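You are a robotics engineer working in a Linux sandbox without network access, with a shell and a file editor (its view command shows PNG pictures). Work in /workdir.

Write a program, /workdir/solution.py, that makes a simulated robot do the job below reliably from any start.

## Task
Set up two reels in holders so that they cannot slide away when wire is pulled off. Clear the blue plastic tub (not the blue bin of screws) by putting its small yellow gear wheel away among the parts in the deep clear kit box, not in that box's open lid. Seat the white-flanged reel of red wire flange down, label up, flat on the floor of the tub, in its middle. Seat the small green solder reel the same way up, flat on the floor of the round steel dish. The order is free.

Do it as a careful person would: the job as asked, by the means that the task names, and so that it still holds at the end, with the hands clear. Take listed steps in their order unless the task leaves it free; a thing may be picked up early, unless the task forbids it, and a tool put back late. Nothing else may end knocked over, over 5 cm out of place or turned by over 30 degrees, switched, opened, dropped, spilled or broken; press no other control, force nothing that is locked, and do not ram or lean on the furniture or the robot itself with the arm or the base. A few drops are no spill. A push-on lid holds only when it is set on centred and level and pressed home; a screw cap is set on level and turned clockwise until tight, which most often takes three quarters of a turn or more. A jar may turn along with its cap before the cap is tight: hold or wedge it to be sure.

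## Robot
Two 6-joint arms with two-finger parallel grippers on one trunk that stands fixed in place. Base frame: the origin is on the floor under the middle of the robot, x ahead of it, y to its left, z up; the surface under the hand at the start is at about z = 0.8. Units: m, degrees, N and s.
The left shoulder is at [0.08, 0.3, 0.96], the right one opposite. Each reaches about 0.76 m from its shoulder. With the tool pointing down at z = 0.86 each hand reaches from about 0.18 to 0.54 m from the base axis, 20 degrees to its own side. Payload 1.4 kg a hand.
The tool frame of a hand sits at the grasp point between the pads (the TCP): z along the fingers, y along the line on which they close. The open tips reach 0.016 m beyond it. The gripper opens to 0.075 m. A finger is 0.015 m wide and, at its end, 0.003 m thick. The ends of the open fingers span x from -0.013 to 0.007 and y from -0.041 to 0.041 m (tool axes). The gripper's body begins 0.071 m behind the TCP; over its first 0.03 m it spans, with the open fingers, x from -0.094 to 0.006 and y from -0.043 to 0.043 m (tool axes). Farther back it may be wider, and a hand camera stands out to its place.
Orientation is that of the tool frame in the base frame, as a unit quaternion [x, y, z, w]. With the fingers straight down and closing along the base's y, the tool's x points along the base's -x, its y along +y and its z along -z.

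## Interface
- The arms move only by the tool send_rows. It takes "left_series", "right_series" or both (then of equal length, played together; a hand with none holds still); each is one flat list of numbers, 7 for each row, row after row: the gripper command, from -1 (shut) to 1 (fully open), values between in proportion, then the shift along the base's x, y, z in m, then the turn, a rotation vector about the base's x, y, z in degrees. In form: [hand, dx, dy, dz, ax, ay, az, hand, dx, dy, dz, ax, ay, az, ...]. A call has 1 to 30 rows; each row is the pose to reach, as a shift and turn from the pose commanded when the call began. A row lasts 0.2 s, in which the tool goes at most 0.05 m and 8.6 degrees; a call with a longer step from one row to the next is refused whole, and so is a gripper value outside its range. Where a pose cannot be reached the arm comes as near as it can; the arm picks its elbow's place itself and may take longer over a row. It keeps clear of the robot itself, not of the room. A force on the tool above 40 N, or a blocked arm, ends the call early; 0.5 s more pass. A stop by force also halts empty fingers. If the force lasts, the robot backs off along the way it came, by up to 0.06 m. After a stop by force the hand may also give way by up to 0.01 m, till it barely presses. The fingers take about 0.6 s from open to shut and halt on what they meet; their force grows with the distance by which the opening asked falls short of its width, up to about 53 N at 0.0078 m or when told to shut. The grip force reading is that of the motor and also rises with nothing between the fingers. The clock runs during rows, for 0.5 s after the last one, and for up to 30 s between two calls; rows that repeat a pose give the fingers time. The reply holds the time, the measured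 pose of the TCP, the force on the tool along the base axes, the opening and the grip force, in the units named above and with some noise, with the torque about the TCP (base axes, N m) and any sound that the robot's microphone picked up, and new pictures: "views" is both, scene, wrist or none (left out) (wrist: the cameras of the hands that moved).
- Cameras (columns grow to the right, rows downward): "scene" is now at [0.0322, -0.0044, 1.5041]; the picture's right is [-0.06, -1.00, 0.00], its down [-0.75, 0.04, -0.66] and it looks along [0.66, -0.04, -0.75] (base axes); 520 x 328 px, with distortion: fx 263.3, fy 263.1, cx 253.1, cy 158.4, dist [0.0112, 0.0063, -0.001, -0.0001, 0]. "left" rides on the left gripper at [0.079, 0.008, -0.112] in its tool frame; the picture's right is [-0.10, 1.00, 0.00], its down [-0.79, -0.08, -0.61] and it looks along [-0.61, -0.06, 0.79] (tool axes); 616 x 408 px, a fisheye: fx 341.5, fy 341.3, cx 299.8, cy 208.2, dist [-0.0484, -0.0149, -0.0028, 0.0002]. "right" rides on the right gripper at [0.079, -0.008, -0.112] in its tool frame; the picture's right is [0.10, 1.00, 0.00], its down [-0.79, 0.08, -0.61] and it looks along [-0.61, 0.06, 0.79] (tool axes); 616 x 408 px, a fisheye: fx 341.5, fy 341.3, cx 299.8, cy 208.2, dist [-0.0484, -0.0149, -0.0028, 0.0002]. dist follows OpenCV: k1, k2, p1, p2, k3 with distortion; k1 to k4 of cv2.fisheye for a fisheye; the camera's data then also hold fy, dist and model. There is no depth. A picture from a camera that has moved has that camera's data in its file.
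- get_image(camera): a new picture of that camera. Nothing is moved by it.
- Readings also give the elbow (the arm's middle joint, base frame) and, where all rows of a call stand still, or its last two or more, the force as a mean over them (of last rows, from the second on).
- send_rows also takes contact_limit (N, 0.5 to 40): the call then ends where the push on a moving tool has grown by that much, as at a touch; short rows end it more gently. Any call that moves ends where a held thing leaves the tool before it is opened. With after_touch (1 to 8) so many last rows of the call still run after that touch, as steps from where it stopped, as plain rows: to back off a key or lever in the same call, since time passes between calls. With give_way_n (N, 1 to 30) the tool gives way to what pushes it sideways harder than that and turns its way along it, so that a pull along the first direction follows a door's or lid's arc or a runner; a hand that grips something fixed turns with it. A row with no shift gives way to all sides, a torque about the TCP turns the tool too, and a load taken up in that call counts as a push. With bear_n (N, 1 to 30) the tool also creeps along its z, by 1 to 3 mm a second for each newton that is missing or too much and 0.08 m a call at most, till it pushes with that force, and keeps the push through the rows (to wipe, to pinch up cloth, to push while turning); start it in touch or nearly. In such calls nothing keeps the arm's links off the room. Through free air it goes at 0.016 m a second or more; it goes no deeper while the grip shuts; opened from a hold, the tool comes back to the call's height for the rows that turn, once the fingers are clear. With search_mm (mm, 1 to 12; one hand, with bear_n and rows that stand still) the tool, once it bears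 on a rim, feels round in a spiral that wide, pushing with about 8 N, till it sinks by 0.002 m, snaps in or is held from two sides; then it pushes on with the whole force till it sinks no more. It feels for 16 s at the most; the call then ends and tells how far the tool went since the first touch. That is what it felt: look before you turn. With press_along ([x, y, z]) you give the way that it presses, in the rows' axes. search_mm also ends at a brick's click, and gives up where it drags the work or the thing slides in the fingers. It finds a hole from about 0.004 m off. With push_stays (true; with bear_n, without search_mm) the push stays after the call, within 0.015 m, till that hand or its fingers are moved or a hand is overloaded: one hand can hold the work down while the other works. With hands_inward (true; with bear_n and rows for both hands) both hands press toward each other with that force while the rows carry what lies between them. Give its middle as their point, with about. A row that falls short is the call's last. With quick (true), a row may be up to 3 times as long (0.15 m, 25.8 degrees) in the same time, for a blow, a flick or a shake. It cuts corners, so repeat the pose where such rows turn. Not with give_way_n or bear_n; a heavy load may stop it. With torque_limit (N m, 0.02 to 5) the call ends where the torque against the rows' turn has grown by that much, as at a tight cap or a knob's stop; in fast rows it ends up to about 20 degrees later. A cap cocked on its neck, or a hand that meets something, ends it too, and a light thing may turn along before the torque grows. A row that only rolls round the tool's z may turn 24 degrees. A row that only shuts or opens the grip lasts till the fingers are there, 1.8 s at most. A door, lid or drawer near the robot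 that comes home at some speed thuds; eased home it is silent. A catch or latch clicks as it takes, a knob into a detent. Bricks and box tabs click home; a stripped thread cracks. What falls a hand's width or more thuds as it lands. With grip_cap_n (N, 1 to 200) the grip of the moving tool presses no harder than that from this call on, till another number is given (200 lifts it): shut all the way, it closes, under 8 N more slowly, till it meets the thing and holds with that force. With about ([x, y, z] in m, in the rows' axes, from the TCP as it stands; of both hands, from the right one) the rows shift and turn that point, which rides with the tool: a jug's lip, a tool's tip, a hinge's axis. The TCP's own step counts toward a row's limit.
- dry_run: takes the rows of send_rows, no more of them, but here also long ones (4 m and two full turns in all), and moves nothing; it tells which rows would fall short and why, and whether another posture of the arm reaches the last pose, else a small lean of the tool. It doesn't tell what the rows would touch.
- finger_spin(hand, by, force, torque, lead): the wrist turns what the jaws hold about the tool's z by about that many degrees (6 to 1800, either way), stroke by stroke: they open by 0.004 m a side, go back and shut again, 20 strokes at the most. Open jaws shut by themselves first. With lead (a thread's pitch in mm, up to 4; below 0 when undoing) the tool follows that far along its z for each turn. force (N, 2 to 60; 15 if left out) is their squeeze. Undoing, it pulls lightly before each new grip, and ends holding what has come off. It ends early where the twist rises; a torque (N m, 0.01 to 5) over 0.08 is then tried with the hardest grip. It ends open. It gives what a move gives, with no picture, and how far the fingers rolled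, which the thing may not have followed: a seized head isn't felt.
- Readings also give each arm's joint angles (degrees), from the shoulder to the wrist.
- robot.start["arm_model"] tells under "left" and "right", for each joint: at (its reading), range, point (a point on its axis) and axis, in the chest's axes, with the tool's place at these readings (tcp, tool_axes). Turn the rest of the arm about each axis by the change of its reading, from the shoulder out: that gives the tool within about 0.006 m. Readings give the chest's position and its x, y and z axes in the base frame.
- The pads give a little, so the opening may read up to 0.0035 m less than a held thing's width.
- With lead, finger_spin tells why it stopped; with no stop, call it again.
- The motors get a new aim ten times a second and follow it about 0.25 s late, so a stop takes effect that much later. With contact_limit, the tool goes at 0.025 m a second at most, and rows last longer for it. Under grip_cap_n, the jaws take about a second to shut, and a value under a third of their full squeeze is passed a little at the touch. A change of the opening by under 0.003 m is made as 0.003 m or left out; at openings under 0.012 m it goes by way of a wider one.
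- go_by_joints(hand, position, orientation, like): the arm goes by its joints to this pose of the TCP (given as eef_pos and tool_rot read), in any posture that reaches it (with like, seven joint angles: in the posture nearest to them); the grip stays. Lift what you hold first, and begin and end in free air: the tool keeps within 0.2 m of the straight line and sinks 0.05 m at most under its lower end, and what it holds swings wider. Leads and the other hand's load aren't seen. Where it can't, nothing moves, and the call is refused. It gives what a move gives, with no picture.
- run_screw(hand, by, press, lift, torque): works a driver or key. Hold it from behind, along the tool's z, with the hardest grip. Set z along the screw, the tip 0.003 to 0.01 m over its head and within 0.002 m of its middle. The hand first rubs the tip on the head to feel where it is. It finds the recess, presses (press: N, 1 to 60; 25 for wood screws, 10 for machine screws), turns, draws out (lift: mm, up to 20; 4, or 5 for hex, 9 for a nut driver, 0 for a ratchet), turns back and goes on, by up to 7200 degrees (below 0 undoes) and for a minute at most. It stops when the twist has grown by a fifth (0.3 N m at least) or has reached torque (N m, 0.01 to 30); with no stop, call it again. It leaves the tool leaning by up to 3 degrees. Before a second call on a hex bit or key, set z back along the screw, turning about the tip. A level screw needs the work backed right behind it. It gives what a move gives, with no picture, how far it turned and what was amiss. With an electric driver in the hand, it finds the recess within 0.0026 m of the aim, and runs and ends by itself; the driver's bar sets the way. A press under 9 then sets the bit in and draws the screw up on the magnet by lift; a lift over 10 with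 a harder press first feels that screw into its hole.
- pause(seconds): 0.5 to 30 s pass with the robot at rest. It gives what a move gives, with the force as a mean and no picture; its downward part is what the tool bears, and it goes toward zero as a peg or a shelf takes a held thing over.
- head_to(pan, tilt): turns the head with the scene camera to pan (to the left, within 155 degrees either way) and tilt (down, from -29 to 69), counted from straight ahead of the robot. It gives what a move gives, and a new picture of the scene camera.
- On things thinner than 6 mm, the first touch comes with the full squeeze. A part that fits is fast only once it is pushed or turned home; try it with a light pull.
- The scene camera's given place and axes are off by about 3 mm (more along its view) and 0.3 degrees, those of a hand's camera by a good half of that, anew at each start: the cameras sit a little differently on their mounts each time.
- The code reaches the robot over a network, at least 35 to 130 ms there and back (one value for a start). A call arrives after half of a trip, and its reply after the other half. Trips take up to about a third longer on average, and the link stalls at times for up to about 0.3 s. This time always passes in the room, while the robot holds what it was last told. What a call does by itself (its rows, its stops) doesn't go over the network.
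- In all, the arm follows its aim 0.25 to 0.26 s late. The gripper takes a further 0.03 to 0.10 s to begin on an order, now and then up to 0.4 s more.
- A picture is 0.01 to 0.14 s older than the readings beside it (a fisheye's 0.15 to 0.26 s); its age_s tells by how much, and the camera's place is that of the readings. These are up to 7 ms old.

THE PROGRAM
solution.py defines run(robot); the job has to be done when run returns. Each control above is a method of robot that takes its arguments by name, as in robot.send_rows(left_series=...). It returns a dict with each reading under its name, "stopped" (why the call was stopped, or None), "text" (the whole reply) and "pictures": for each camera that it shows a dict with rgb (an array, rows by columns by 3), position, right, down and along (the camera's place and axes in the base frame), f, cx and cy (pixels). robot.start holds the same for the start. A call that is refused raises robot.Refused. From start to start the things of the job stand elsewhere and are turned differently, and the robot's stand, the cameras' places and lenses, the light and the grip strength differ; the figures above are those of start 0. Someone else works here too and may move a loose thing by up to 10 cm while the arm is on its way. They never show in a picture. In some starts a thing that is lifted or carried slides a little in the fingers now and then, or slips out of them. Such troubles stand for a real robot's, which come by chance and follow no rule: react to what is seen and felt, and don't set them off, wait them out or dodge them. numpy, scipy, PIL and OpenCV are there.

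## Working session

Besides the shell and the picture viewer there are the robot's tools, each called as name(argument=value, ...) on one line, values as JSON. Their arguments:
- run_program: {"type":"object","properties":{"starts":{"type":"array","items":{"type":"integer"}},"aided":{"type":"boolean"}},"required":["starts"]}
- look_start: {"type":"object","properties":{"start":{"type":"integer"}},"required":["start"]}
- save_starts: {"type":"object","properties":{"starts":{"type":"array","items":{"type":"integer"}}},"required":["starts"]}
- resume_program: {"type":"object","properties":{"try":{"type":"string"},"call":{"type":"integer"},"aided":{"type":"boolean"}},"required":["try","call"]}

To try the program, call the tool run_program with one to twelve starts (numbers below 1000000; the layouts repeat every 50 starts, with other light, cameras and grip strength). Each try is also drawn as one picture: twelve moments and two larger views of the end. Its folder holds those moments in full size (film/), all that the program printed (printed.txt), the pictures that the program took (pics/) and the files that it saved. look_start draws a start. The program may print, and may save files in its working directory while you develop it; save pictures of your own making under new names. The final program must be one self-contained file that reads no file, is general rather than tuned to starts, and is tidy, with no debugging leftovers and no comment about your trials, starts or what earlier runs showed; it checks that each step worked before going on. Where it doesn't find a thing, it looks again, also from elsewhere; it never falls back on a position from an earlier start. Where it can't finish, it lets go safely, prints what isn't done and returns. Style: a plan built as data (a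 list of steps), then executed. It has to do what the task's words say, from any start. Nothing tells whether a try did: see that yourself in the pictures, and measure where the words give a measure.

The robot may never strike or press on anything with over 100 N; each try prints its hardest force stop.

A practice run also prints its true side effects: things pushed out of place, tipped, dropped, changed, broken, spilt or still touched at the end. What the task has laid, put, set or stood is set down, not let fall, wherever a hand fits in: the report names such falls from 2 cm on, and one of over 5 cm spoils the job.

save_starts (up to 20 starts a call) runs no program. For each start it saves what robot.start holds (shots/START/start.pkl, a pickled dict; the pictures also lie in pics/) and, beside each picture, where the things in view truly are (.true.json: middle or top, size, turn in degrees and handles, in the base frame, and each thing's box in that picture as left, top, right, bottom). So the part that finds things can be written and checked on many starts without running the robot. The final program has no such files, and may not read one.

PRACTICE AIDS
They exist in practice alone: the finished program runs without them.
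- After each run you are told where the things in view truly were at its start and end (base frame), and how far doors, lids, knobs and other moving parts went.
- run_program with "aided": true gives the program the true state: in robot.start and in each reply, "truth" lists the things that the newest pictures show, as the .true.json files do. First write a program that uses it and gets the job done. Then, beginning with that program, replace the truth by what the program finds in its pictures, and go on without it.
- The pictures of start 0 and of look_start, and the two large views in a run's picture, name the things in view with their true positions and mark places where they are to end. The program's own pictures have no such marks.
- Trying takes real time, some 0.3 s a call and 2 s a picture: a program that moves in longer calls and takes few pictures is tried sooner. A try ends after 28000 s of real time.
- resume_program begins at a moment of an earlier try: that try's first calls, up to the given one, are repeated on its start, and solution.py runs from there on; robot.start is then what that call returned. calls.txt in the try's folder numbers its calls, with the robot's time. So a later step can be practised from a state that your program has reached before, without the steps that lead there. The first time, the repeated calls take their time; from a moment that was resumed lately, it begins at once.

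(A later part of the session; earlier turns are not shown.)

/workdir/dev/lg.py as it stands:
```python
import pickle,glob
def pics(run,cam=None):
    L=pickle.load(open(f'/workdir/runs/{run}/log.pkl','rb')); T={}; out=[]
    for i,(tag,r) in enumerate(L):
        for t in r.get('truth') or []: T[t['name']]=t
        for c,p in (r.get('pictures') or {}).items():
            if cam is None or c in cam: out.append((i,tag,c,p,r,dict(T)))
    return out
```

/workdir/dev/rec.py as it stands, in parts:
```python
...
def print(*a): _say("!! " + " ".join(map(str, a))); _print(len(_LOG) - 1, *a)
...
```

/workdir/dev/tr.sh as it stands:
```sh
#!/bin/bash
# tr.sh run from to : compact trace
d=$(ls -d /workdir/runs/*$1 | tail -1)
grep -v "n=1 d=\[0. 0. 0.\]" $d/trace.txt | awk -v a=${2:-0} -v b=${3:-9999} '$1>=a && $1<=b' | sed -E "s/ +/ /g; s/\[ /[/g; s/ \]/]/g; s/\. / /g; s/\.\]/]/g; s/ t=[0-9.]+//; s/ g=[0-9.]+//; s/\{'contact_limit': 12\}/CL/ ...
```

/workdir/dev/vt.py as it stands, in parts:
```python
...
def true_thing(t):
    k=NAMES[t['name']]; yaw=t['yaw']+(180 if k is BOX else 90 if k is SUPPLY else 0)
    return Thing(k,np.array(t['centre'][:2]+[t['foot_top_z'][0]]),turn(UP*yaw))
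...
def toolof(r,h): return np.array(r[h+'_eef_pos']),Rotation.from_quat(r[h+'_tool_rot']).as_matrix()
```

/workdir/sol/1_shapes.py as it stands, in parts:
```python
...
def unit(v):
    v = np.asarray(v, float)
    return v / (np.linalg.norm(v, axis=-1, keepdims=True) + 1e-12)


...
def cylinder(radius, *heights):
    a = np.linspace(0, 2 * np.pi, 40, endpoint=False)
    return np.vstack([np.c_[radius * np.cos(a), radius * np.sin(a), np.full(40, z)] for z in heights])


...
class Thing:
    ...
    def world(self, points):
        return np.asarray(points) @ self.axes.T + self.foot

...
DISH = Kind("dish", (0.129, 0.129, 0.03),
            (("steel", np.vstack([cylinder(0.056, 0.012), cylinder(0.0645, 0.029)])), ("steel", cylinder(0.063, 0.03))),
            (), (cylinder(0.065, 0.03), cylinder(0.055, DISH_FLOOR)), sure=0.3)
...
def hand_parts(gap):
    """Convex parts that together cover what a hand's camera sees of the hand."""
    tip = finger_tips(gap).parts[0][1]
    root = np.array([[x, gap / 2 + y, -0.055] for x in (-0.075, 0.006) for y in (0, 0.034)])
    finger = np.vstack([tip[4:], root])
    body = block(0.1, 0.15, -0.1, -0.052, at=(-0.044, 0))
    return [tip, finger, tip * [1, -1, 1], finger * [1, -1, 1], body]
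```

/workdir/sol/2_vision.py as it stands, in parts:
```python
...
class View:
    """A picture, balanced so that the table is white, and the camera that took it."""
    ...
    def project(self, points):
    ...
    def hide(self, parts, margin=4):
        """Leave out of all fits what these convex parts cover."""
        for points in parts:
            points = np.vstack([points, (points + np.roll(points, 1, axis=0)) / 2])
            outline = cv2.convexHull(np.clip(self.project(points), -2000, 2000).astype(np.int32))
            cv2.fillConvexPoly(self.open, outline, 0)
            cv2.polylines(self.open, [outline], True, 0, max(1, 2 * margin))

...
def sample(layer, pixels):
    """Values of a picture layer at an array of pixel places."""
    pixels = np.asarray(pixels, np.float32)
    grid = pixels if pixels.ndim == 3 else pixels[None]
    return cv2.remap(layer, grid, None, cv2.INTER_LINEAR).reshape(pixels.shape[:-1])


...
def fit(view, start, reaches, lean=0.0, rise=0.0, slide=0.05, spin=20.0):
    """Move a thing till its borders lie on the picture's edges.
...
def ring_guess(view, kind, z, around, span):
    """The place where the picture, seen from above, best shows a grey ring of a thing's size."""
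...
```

run_program(starts=[0,9], aided=true)

```text
start 0: the program ran to its end; ended at 131 s after 121 calls; force stops 0; side effects: none; picture: runs/007_start0/film.png
truly, at the start (base frame, m): gear wheel middle [0.48, -0.08, 0.809], turned -180.0 degrees; deep kit box middle [0.714, -0.085, 0.827], turned 157.0 degrees; wire reel middle [0.367, -0.24, 0.822], turned -77.0 degrees; plastic cell tub middle [0.48, -0.08, 0.818], turned -180.0 degrees; solder reel middle [0.332, 0.212, 0.813], turned 72.0 degrees; dish top [0.501, 0.145, 0.814], turned -82.0 degrees; marker pen middle [0.33, -0.41, 0.809], turned -100.0 degrees; voltage knob middle [0.483, -0.427, 0.884], turned to 0.0 degrees (shut 0.0, open 270.0); output button middle [0.521, -0.379, 0.829], slid to -0.0 (shut 0.0, open 0.003); supply power button middle [0.54, -0.346, 0.829], slid to -0.0 (shut 0.0, open 0.003); cross screwdriver middle [0.558, 0.385, 0.815], turned -87.0 degrees; steel parts dish middle [0.501, 0.145, 0.815], turned -82.0 degrees; bench power supply middle [0.561, -0.42, 0.864], turned -120.0 degrees; hex key middle [0.607, 0.455, 0.802], turned -100.0 degrees; masking tape middle [0.4, -0.57, 0.812], turned -180.0 degrees; deep kit box catch middle [0.601, -0.084, 0.854], turned to 90.0 degrees (shut 0.0, open 90.0)
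truly, at the end (base frame, m): gear wheel middle [0.484, -0.078, 0.809], turned -180.0 degrees; deep kit box middle [0.714, -0.085, 0.827], turned 157.0 degrees; wire reel middle [0.367, -0.24, 0.822], turned -77.0 degrees; plastic cell tub middle [0.484, -0.078, 0.818], turned -180.0 degrees; solder reel middle [0.5, 0.142, 0.827], turned 80.0 degrees; dish top [0.501, 0.145, 0.814], turned -82.0 degrees; marker pen middle [0.33, -0.41, 0.809], turned -100.0 degrees; voltage knob middle [0.483, -0.427, 0.884], turned to 0.0 degrees (shut 0.0, open 270.0); masking tape middle [0.4, -0.57, 0.812], turned -180.0 degrees; output button middle [0.521, -0.379, 0.829], slid to -0.0 (shut 0.0, open 0.003); bench power supply middle [0.561, -0.42, 0.864], turned -120.0 degrees; supply power button middle [0.54, -0.346, 0.829], slid to -0.0 (shut 0.0, open 0.003); cross screwdriver middle [0.558, 0.385, 0.815], turned -87.0 degrees; wire offcut middle [0.382, -0.715, 0.802], turned -80.0 degrees; hex key middle [0.607, 0.455, 0.802], turned -100.0 degrees; wire offcut middle [0.451, -0.692, 0.802], turned -150.0 degrees
truly, parts that move: voltage knob turns from 0 (shut) to 270 (open) degrees: 0 at the start, 0 to 0 on the way, 0 at the end; output button slides from 0 (shut) to 3 (open) mm: -0 at the start, -0 to -0 on the way, -0 at the end; supply power button slides from 0 (shut) to 3 (open) mm: -0 at the start, -0 to -0 on the way, -0 at the end; deep kit box catch turns from 0 (shut) to 90 (open) degrees: 90 at the start, 90 to 90 on the way, 90 at the end; deep kit box catch turns from 0 (shut) to 90 (open) degrees: 90 at the start, 90 to 90 on the way, 90 at the end; deep kit box catch turns from 0 (shut) to 90 (open) degrees: 90 at the start, 90 to 90 on the way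, 90 at the end; thumb stick turns from -25 (shut) to 25 (open) degrees: -0 at the start, -0 to -0 on the way, -0 at the end; drone motor turns from 0 (shut) to 360 (open) degrees: -0 at the start, -0 to -0 on the way, -0 at the end
26 gear wheel in the kit box: the fingers don't go down around the gear wheel
54 gear wheel in the kit box: the fingers don't go down around the gear wheel
79 gear wheel in the kit box: the fingers don't go down around the gear wheel
83 wire reel in the tub: the gear wheel is in the tub
84 wire reel in the tub: the gear wheel is in the tub
85 wire reel in the tub: the gear wheel is in the tub

start 9: the program ran to its end; ended at 140 s after 138 calls; force stops 0; side effects: solder reel is still touched; picture: runs/007_start9/film.png
truly, at the start (base frame, m): gear wheel middle [0.53, -0.03, 0.809], turned -180.0 degrees; deep kit box middle [0.764, -0.035, 0.827], turned 157.0 degrees; wire reel middle [0.499, -0.2, 0.822], turned -162.0 degrees; plastic cell tub middle [0.53, -0.03, 0.818], turned -180.0 degrees; solder reel middle [0.541, 0.233, 0.813], turned 139.0 degrees; dish top [0.454, 0.111, 0.814], turned -4.0 degrees; marker pen middle [0.38, -0.36, 0.809], turned -100.0 degrees; output button middle [0.571, -0.329, 0.829], slid to -0.0 (shut 0.0, open 0.003); supply power button middle [0.59, -0.296, 0.829], slid to -0.0 (shut 0.0, open 0.003); steel parts dish middle [0.454, 0.111, 0.815], turned -4.0 degrees; bench power supply middle [0.611, -0.37, 0.864], turned -120.0 degrees; masking tape middle [0.45, -0.52, 0.812], turned -180.0 degrees; cross screwdriver middle [0.608, 0.435, 0.815], turned -87.0 degrees; hex key middle [0.657, 0.505, 0.802], turned -100.0 degrees; wire offcut middle [0.501,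 -0.642, 0.802], turned -150.0 degrees; deep kit box catch middle [0.651, -0.034, 0.854], turned to 90.0 degrees (shut 0.0, open 90.0)
truly, at the end (base frame, m): gear wheel middle [0.54, -0.034, 0.809], turned 177.0 degrees; deep kit box middle [0.764, -0.035, 0.827], turned 157.0 degrees; wire reel middle [0.499, -0.2, 0.822], turned -162.0 degrees; plastic cell tub middle [0.534, -0.029, 0.818], turned -180.0 degrees; solder reel middle [0.466, 0.11, 0.83], turned 121.0 degrees; dish top [0.454, 0.111, 0.814], turned -4.0 degrees; steel parts dish middle [0.454, 0.111, 0.815], turned -4.0 degrees; deep kit box catch middle [0.686, 0.046, 0.854], turned to 90.0 degrees (shut 0.0, open 90.0); deep kit box catch middle [0.651, -0.034, 0.854], turned to 90.0 degrees (shut 0.0, open 90.0); marker pen middle [0.38, -0.36, 0.809], turned -100.0 degrees; joystick module middle [0.712, 0.006, 0.851], turned 67.0 degrees; sensor board middle [0.731, 0.062, 0.833], turned -113.0 degrees; thumb stick middle [0.725, 0.0, 0.851], turned to -0.0 degrees (shut -25.0, open 25.0); drone motor middle [0.751, 0.19, 0.859], turned to -0.0 degrees (shut 0.0, open 360.0); anticlockwise propeller middle [0.742, 0.203, 0.873], turned -180.0 degrees; propeller nut middle [0.751, 0.19, 0.879], turned -180.0 degrees
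truly, parts that move: output button slides from 0 (shut) to 3 (open) mm: -0 at the start, -0 to -0 on the way, -0 at the end; supply power button slides from 0 (shut) to 3 (open) mm: -0 at the start, -0 to -0 on the way, -0 at the end; deep kit box catch turns from 0 (shut) to 90 (open) degrees: 90 at the start, 90 to 90 on the way, 90 at the end; voltage knob turns from 0 (shut) to 270 (open) degrees: 0 at the start, 0 to 0 on the way, 0 at the end; deep kit box catch turns from 0 (shut) to 90 (open) degrees: 90 at the start, 90 to 90 on the way, 90 at the end; deep kit box catch turns from 0 (shut) to 90 (open) degrees: 90 at the start, 90 to 90 on the way, 90 at the end; thumb stick turns from -25 (shut) to 25 (open) degrees: -0 at the start, -0 to -0 on the way, -0 at the end; servo horn turns from -90 (shut) to 90 (open) degrees: -0 at the start, -0 to -0 on the way, -0 at the end
19 gear wheel in the kit box: the gear wheel doesn't show in the right hand's camera
67 gear wheel in the kit box: the fingers don't go down around the gear wheel
93 gear wheel in the kit box: the fingers don't go down around the gear wheel
97 wire reel in the tub: the gear wheel is in the tub
98 wire reel in the tub: the gear wheel is in the tub
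99 wire reel in the tub: the gear wheel is in the tub
138 solder reel in the dish: the solder reel doesn't go down into the dish
```

```bash
cd /workdir && W=170 dev/tr.sh 007_start0 12 26 | grep -v "see tub"; echo; W=170 dev/tr.sh 007_start9 4 45 | grep -v "see tub"; echo;  W=170 dev/tr.sh 007_start9 118 138
```

```text
 12 r n=1 d=[1.2 0.3 3.1] w=[0.1 -0.5 0.1] err=[0.5 -0.3 -3] at=[475.4 -82.8 847.7] F=[1.3 0.6 0.5] gap=38.0 
 14 see gear wheel s=0.88 at=[479.8 -81.8 804] moved=[0.3 -0.4 0.8] lean=2.3 skew=[4.8 2.2 -1.3] tit=[1.4 0.3 37.8]
 15 r n=3 d=[-0.2 -0.1 -26.2] w=[0.5 -0.6 0.2] err=[-0.2 -0 3.3] at=[475 -82.9 824.7] F=[6 3 -0.1] gap=38.0 CL 
 17 see gear wheel s=0.82 at=[480.5 -80.9 803.7] moved=[0.6 1 -0.3] lean=2.8 skew=[4.5 2.7 -1.2] tit=[-4.3 0.9 15.3]
 18 r n=1 d=[1.6 1.3 -3] w=[-0.1 -0.3 -0.1] err=[-2 -0.6 1.8] at=[473.9 -82.5 822.9] F=[0.5 1.5 1.7] gap=38.0 CL 
 20 see gear wheel s=0.80 at=[480.7 -80.2 803.3] moved=[0.2 0.6 -0.4] lean=2.9 skew=[4.3 2.7 -1.2] tit=[-5 0.8 14.6]
 21 r n=1 d=[2.1 1.4 -2.1] w=[-0.3 -0.4 -0.1] err=[0.9 -1.1 1.7] at=[477 -82.4 822.4] F=[-10.6 -4.3 0.9] gap=38.0 CL 
 23 see gear wheel s=0.80 at=[483 -79.3 802] moved=[2.3 0.9 -1.3] lean=2.4 skew=[4.2 2.7 -1.1] tit=[-3.8 1.3 15.5]
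 24 r n=1 d=[1.1 1.6 -3.2] w=[-0.2 0.1 0.2] err=[0.9 0.2 2.9] at=[479.2 -80.2 822.3] F=[-5.1 -2.6 1.5] gap=38.0 CL 
 26 see gear wheel s=0.79 at=[484.4 -77.6 802.6] moved=[1.4 1.7 0.6] lean=3.0 skew=[4.4 2.8 -1.2] tit=[-3.3 1.4 14.6]
 26 !! gear wheel in the kit box: the fingers don't go down around the gear wheel

 4 r n=14 d=[271.7 391.4 -135] w=[1.1 -16.2 45] err=[-0.4 -0.8 8.1] at=[531.7 -29.4 888.9] F=[-6.3 -3.6 -1.6] gap=38.0 
 6 see gear wheel s=0.89 at=[528.5 -28.6 802] moved=[-11.4 -3.5 -2] lean=1.3 skew=[0.4 0.6 -0.2] tit=[37.5 2.3 71.7]
 6 best_grasp right cost=2.9 head=10 tilt=25 roll=0
 6 == pick
 7 r n=3 d=[-11.7 -0.7 -40] w=[-0.2 0.8 -14.9] err=[1.8 1.5 4.9] at=[521.9 -28.6 853.8] F=[0.6 0.2 1.5] gap=38.0 
 8 r n=1 d=[-1.8 -1.5 -4.9] w=[-0.4 -0.1 -0.6] err=[-1.3 -1.2 -4.4] at=[518.8 -31.3 844.5] F=[-2.7 -2.7 0.7] gap=38.0 
 9 r n=1 d=[1.3 1.2 4.4] w=[0.3 -0.5 -0.1] err=[-1.1 -0.5 -3.6] at=[519 -30.6 845.3] F=[2 0.2 1.1] gap=38.0 
 10 r n=1 d=[1.1 0.5 3.6] w=[0.2 -0.3 0.3] err=[-1.2 -0.3 -3.4] at=[518.9 -30.4 845.5] F=[-0.9 -1.6 -0.5] gap=38.0 
 11 r n=1 d=[1.2 0.3 3.4] w=[0.2 -0.3 0.1] err=[0.7 0.5 -0.7] at=[520.8 -29.6 848.2] F=[4.4 2.1 0.1] gap=38.0 
 13 see gear wheel s=0.96 at=[530.2 -28 801.8] moved=[1.7 0.5 -0.3] lean=1.1 skew=[0.1 1.4 -0.1] tit=[7.8 0.2 40.6]
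 14 r n=3 d=[0.9 0.5 -29.4] w=[-0.1 -0.8 -0] err=[3.2 1.9 12.1] at=[525 -27.6 830.7] F=[1.2 0.3 1.8] gap=38.0 CL 
 16 see gear wheel s=0.98 at=[529.6 -26.9 801.4] moved=[-0.6 1.1 -0.4] lean=0.6 skew=[0 2 -0] tit=[5.6 -0.3 22.9]
 17 r n=2 d=[-3.8 -0.7 -12.3] w=[-0.8 0.3 -0] err=[1.8 0.4 2.9] at=[522.9 -28 821.1] F=[2.6 1.3 3.9] gap=38.0 CL 
 19 !! gear wheel in the kit box: the gear wheel doesn't show in the right hand's camera
 20 r n=3 d=[0 0 41.6] w=[0 0 0] err=[-6.5 -3.8 -25] at=[516.4 -31.8 837.7] F=[0.1 -0.2 -2.1] gap=38.0 
 21 r n=2 d=[6.5 3.8 25] w=[1.4 -2 -0.1] err=[0.4 0.6 3.7] at=[523.3 -27.4 866.4] F=[-6.7 -5.5 -2] gap=38.0 
 22 r n=14 d=[-263.4 -392.6 153.6] w=[3.3 16.6 -30.1] err=[1.2 1.8 7.9] at=[261.1 -418.2 1027.9] F=[-0.8 2.4 -2.2] gap=38.0 
 23 SURVEY power supply [621.7 -365.2 800] 0.89; kit box [780.7 -30.6 800] 0.65; tub [543.8 -26 798.3] 0.93; dish [464.4 116 800] 0.93; wire reel [509.9 -195.9 800] 0.83;
 23 == approach
 23 best_grasp left cost=2.9 head=-34 tilt=30 roll=0
 23 best_grasp right cost=2.0 head=20 tilt=25 roll=0
 24 r n=14 d=[272.8 390.2 -148.7] w=[-0.1 -13.7 40] err=[2.2 -0.2 6.5] at=[536.1 -28.2 885.7] F=[-11.4 -7.4 -2.3] gap=38.0 
 26 see gear wheel s=0.89 at=[529.5 -28.4 801.7] moved=[-12.5 -3.3 -0.7] lean=1.0 skew=[0.8 0 -0.5] tit=[40.5 -0.8 67.7]
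 26 best_grasp right cost=2.7 head=15 tilt=25 roll=-0
 26 == pick
 27 r n=3 d=[-15.2 -2.9 -37.8] w=[-2 0.4 -4.4] err=[-1.4 -1.5 -9.7] at=[519.8 -32.1 838.8] F=[6.4 3.7 -0.2] gap=38.0 
 28 r n=1 d=[1.4 1.5 9.7] w=[0.8 -0.9 -0.6] err=[-0.4 -0.4 -2.8] at=[520.8 -31 845.7] F=[11.2 5.8 -0.6] gap=38.0 
 30 see gear wheel s=0.95 at=[516.4 -54.5 802.5] moved=[-13.1 -26.1 0.8] lean=0.7 skew=[0.5 1.6 -0.3] tit=[24.2 -21.8 30]
 31 r n=2 d=[0 0 29.8] w=[0 0 0] err=[-0.9 -0.3 -3] at=[519.9 -31.2 872.5] F=[3.6 1.5 -1.2] gap=38.0 
 31 == approach
 31 best_drag left cost=2.6 head=-38 tilt=30 roll=-0
 31 best_drag right cost=1.4 head=18 tilt=20 roll=-0
 32 r n=2 d=[-10.5 -25.6 6.9] w=[-1.2 2.8 3.1] err=[0.4 3.7 4.6] at=[509.8 -53.1 884] F=[7.9 5.4 1.4] gap=0.0 
 34 see gear wheel s=0.96 at=[516.2 -58 801.6] moved=[-0.1 -3.5 -0.9] lean=0.7 skew=[-0.1 1.5 -0.1] tit=[22.6 -7.1 73]
 34 best_drag right cost=1.2 head=28 tilt=20 roll=0
 34 == drag
 35 r n=3 d=[0 0 0] w=[0 0 0] err=[0 0 0] at=[509.8 -53.3 883.9] F=[5.6 3.7 -0.6] gap=0.0 
 36 r n=2 d=[2.6 -4.7 -26.3] w=[-0.7 0.5 10.2] err=[2.2 0.3 14.7] at=[514.6 -57.7 872.3] F=[1.4 1.3 2.8] gap=0.0 
 37 r n=1 d=[-2.2 -0.3 -14.7] w=[-0.6 1 0] err=[-1.7 -1.4 -2.5] at=[510.7 -59.4 855.1] F=[-8.8 -4.2 -1.2] gap=0.0 
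 38 r n=1 d=[1.7 1.4 2.5] w=[0.1 -0.1 -0.2] err=[-0.3 -0.3 -2.1] at=[512.1 -58.3 855.5] F=[-10 -5 -2] gap=0.0 
 39 r n=2 d=[0.3 0.3 -19.9] w=[0 -0.2 -0.3] err=[0.5 0.4 1.7] at=[512.9 -57.6 837.3] F=[0.2 0.5 1.4] gap=0.0 CL 
 40 r n=2 d=[-0.5 -0.4 -16.7] w=[-0.1 0.1 -0.1] err=[3.6 2.1 9.9] at=[516 -55.9 830.5] F=[-0.4 -0.1 3.8] gap=0.0 CL 
 41 r n=6 d=[14.8 29.1 0] w=[0 0 0] err=[2.1 -2.9 0.3] at=[532.9 -29.7 830.8] F=[-7.6 -5.8 2.3] gap=0.0 
 42 r n=2 d=[0 0 39.8] w=[0 0 0] err=[-5 -1.5 -14] at=[527.9 -31.2 856.6] F=[-1.3 -1 -0.5] gap=0.0 
 43 r n=1 d=[5 1.5 14] w=[0.7 -1.5 -0] err=[-1.6 -0.3 -5.6] at=[531.3 -30 865] F=[7.1 3.4 0.2] gap=0.0 
 44 r n=1 d=[1.6 0.3 5.6] w=[0.3 -0.6 -0.1] err=[-0.6 1.2 -1.6] at=[532.3 -28.5 869] F=[-3.5 -2.6 -1.4] gap=0.0 

118 held s=0.85 top=[-2.2 -0 -0.2] up=[-15.9 0 -55.1] foot=[542 230.6 815.9] lean=1.1
118 == carry
118 best_release left cost=0.2 head=-19 tilt=16 roll=0
119 l n=2 d=[0 0 29.6] w=[0 0 0] err=[1.6 -0.5 -2.9] at=[542 230.4 868.2] F=[-0.7 -0.2 -3.3] gap=50.4 
120 l n=7 d=[-79.7 -113.5 -0.6] w=[-0.3 -1 -10.8] err=[3 0.2 6.4] at=[465.3 117.1 874] F=[4.7 -2.1 -1.4] gap=50.4 
122 held s=0.85 top=[-2.5 0.3 -0] up=[-15.6 0.1 -55.1] foot=[467.8 116.4 848.3] lean=0.6
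122 see dish s=0.89 at=[461.2 96.9 794] moved=[-3.1 -19.3 -6] skew=[5.3 4.1 -1.9] tit=[13.2 -15.3 50.1]
122 best_release left cost=0.2 head=-26 tilt=16 roll=0
122 == put
123 l n=2 d=[-6.3 -19.4 -18.3] w=[6.3 0 -7] err=[-0.5 0.3 9.3] at=[458.4 98 865] F=[-4.9 4 -0.8] gap=50.4 
124 l n=1 d=[0.5 -0.3 -9.3] w=[1 1.1 -0.4] err=[-0.6 1.1 -2.8] at=[458.3 98.8 852.9] F=[-4.6 2.3 -0.7] gap=50.4 
126 held s=0.77 top=[-2.9 0.2 0.5] up=[-14.6 0.1 -55.4] foot=[461.4 97.5 826.9] lean=0.9
126 see dish s=0.96 at=[457.7 98.1 791.7] moved=[-3.5 1.2 -2.3] skew=[6.1 5.9 -2] tit=[7.7 -0.6 30.3]
127 l n=2 d=[-3.3 0.5 -11.2] w=[0.1 -1.1 -0.3] err=[4.4 -1.7 7.2] at=[459.4 97.5 849] F=[4.5 -2.9 4] gap=50.4 CL 
129 held s=0.77 top=[-3.3 -0.2 0.8] up=[-14.4 0.2 -55.5] foot=[462.4 95.7 822.5] lean=0.6
129 see dish s=0.93 at=[458.1 97.9 792] moved=[0.4 -0.2 0.3] lean=0.7 skew=[6.1 5.9 -2] tit=[8.4 -0.6 25.4]
130 l n=2 d=[-4.3 2.1 -19.4] w=[0.1 0.4 0.1] err=[4 -2.1 18.1] at=[459 97.5 847.5] F=[2.7 -0.4 10] gap=50.4 CL 
132 held s=0.79 top=[-3.3 0.2 0.7] up=[-14.5 0.4 -55.4] foot=[462.9 95.6 821.3] lean=1.5
132 see dish s=0.95 at=[458.8 97.4 790.8] moved=[0.7 -0.5 -1.3] lean=1.6 skew=[6.1 5.9 -2] tit=[8.5 -0.6 25.4]
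133 l n=2 d=[-3.8 1.5 -19.4] w=[0.6 1.4 0.4] err=[4 -2 17.6] at=[459.4 96.9 845.7] F=[-0.8 1 17.8] gap=50.4 CL 
135 held s=0.78 top=[-3.4 0.2 0.9] up=[-14.4 0.3 -55.5] foot=[463.4 94.7 819.4] lean=2.1
135 see dish s=0.96 at=[458 97.4 789.2] moved=[-0.9 0 -1.6] lean=0.5 skew=[6.1 5.9 -2] tit=[9.3 -0.1 24.8]
136 l n=2 d=[-4.7 2.3 -19] w=[0.8 1.8 0.4] err=[5.6 -3 17.2] at=[460.2 95.9 843.8] F=[-6.2 2.9 22.9] gap=50.4 CL 
138 held s=0.79 top=[-3.4 0.3 0.6] up=[-15.3 0.1 -55.2] foot=[464 94.2 817.8] lean=1.2
138 see dish s=0.97 at=[458 97.1 787.6] moved=[0 -0.3 -1.6] lean=0.9 skew=[6.1 5.9 -2] tit=[10.6 0.1 24.2]
138 !! solder reel in the dish: the solder reel doesn't go down into the dish
```

```bash
cd /workdir && C=90,0,500,300 python3 dev/v.py 007_start9 3 1.2 122 126 129 135 13 16 19 30 34; python3 - <<'E'
import pickle
L=pickle.load(open('/workdir/runs/007_start9/log.pkl','rb'))
for i in (118,122,126,129,132,135,138):
    print(i,[(t['name'],t.get('centre'),t.get('tilt')) for t in L[i][2].get('truth',[]) if t['name'] in('solder reel','steel parts dish')])
E
```

```text
118 [('solder reel', [0.54, 0.233, 0.822], 1), ('steel parts dish', [0.454, 0.111, 0.815], 0)]
122 [('solder reel', [0.468, 0.128, 0.854], 1), ('steel parts dish', [0.454, 0.111, 0.815], 0)]
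126 [('solder reel', [0.462, 0.112, 0.835], 6), ('steel parts dish', [0.454, 0.111, 0.815], 0)]
129 [('solder reel', [0.463, 0.112, 0.83], 7), ('steel parts dish', [0.454, 0.111, 0.815], 0)]
132 [('solder reel', [0.464, 0.111, 0.83], 7), ('steel parts dish', [0.454, 0.111, 0.815], 0)]
135 [('solder reel', [0.465, 0.111, 0.83], 7), ('steel parts dish', [0.454, 0.111, 0.815], 0)]
138 [('solder reel', [0.466, 0.11, 0.83], 7), ('steel parts dish', [0.454, 0.111, 0.815], 0)]
```

View /workdir/tmp/m.png

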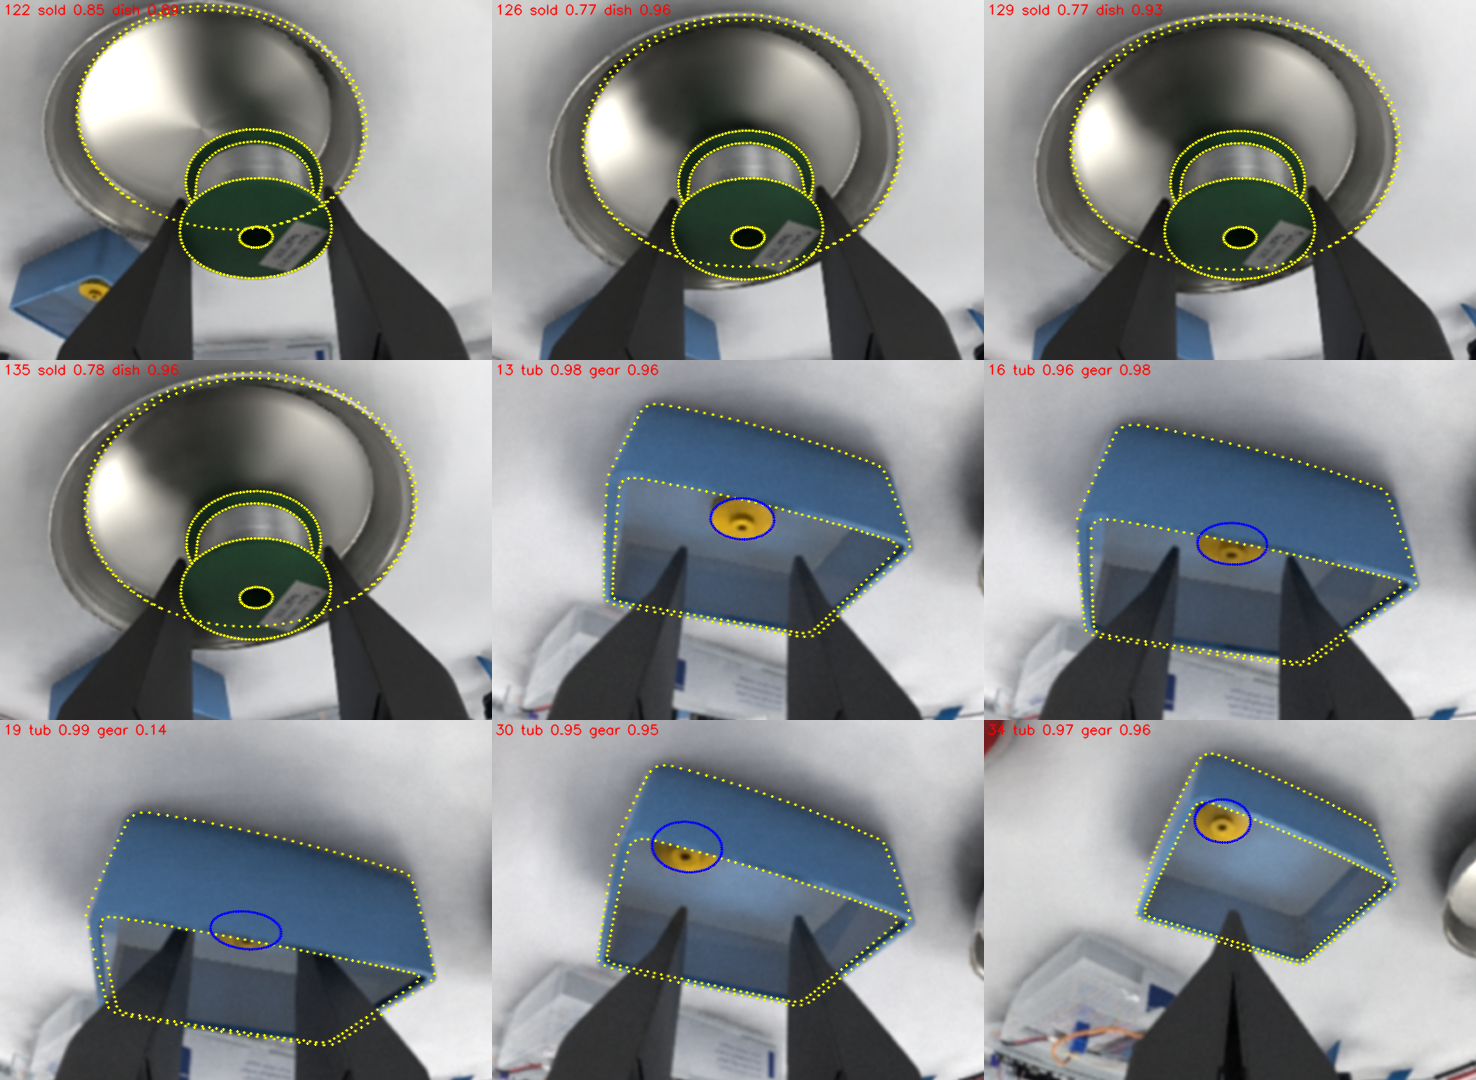

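```bash
cd /workdir && cat > dev/t_dish2.py <<'E'
exec(open('/workdir/dev/vt.py').read())
V=[]
for run in('004_start1','004_start2','004_start4'):
    for i,tag,c,p,r,T in pics(run,('left',)):
        if tag=='steel parts dish':
            P,R=toolof(r,c); v=View(p); v.hide([q@R.T+P for q in hand_parts(r[c+'_finger_gap'])])
            th=true_thing(T[tag]); G=ring_guess(v,DISH,.8,th.foot,.12); V.append((v,fit(v,G[0],(6,4,2,2),4,.006)))
Rs=np.arange(.044,.068,.0005); Zs=np.arange(.004,.036,.001); S=np.zeros((len(Zs),len(Rs)))
for v,f in V:
  for a,z in enumerate(Zs):
    for b,R in enumerate(Rs):
        px=v.project(f.world(cylinder(R,z))); al=unit(np.roll(px,1,0)-np.roll(px,-1,0)); ac=np.c_[al[:,1],-al[:,0]]
        d=abs(sample(v.grey,px+ac)-sample(v.grey,px-ac))-abs(sample(v.grey,px+al)-sample(v.grey,px-al)); o=sample(v.open,px)>.99
        S[a,b]+=np.clip(d[o],-.08,.08).mean()
from scipy.ndimage import maximum_filter
for a,b in zip(*np.where((S==maximum_filter(S,5))&(S>.5*S.max()))): print(Zs[a],Rs[b],S[a,b]/len(V))
E
python3 dev/t_dish2.py
```

```text
0.013000000000000001 0.05450000000000001 0.053135438097847834
0.026 0.06050000000000001 0.044309825946887337
0.030000000000000002 0.06350000000000001 0.06526757735345098
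0.034 0.05750000000000001 0.04311880096793175
```

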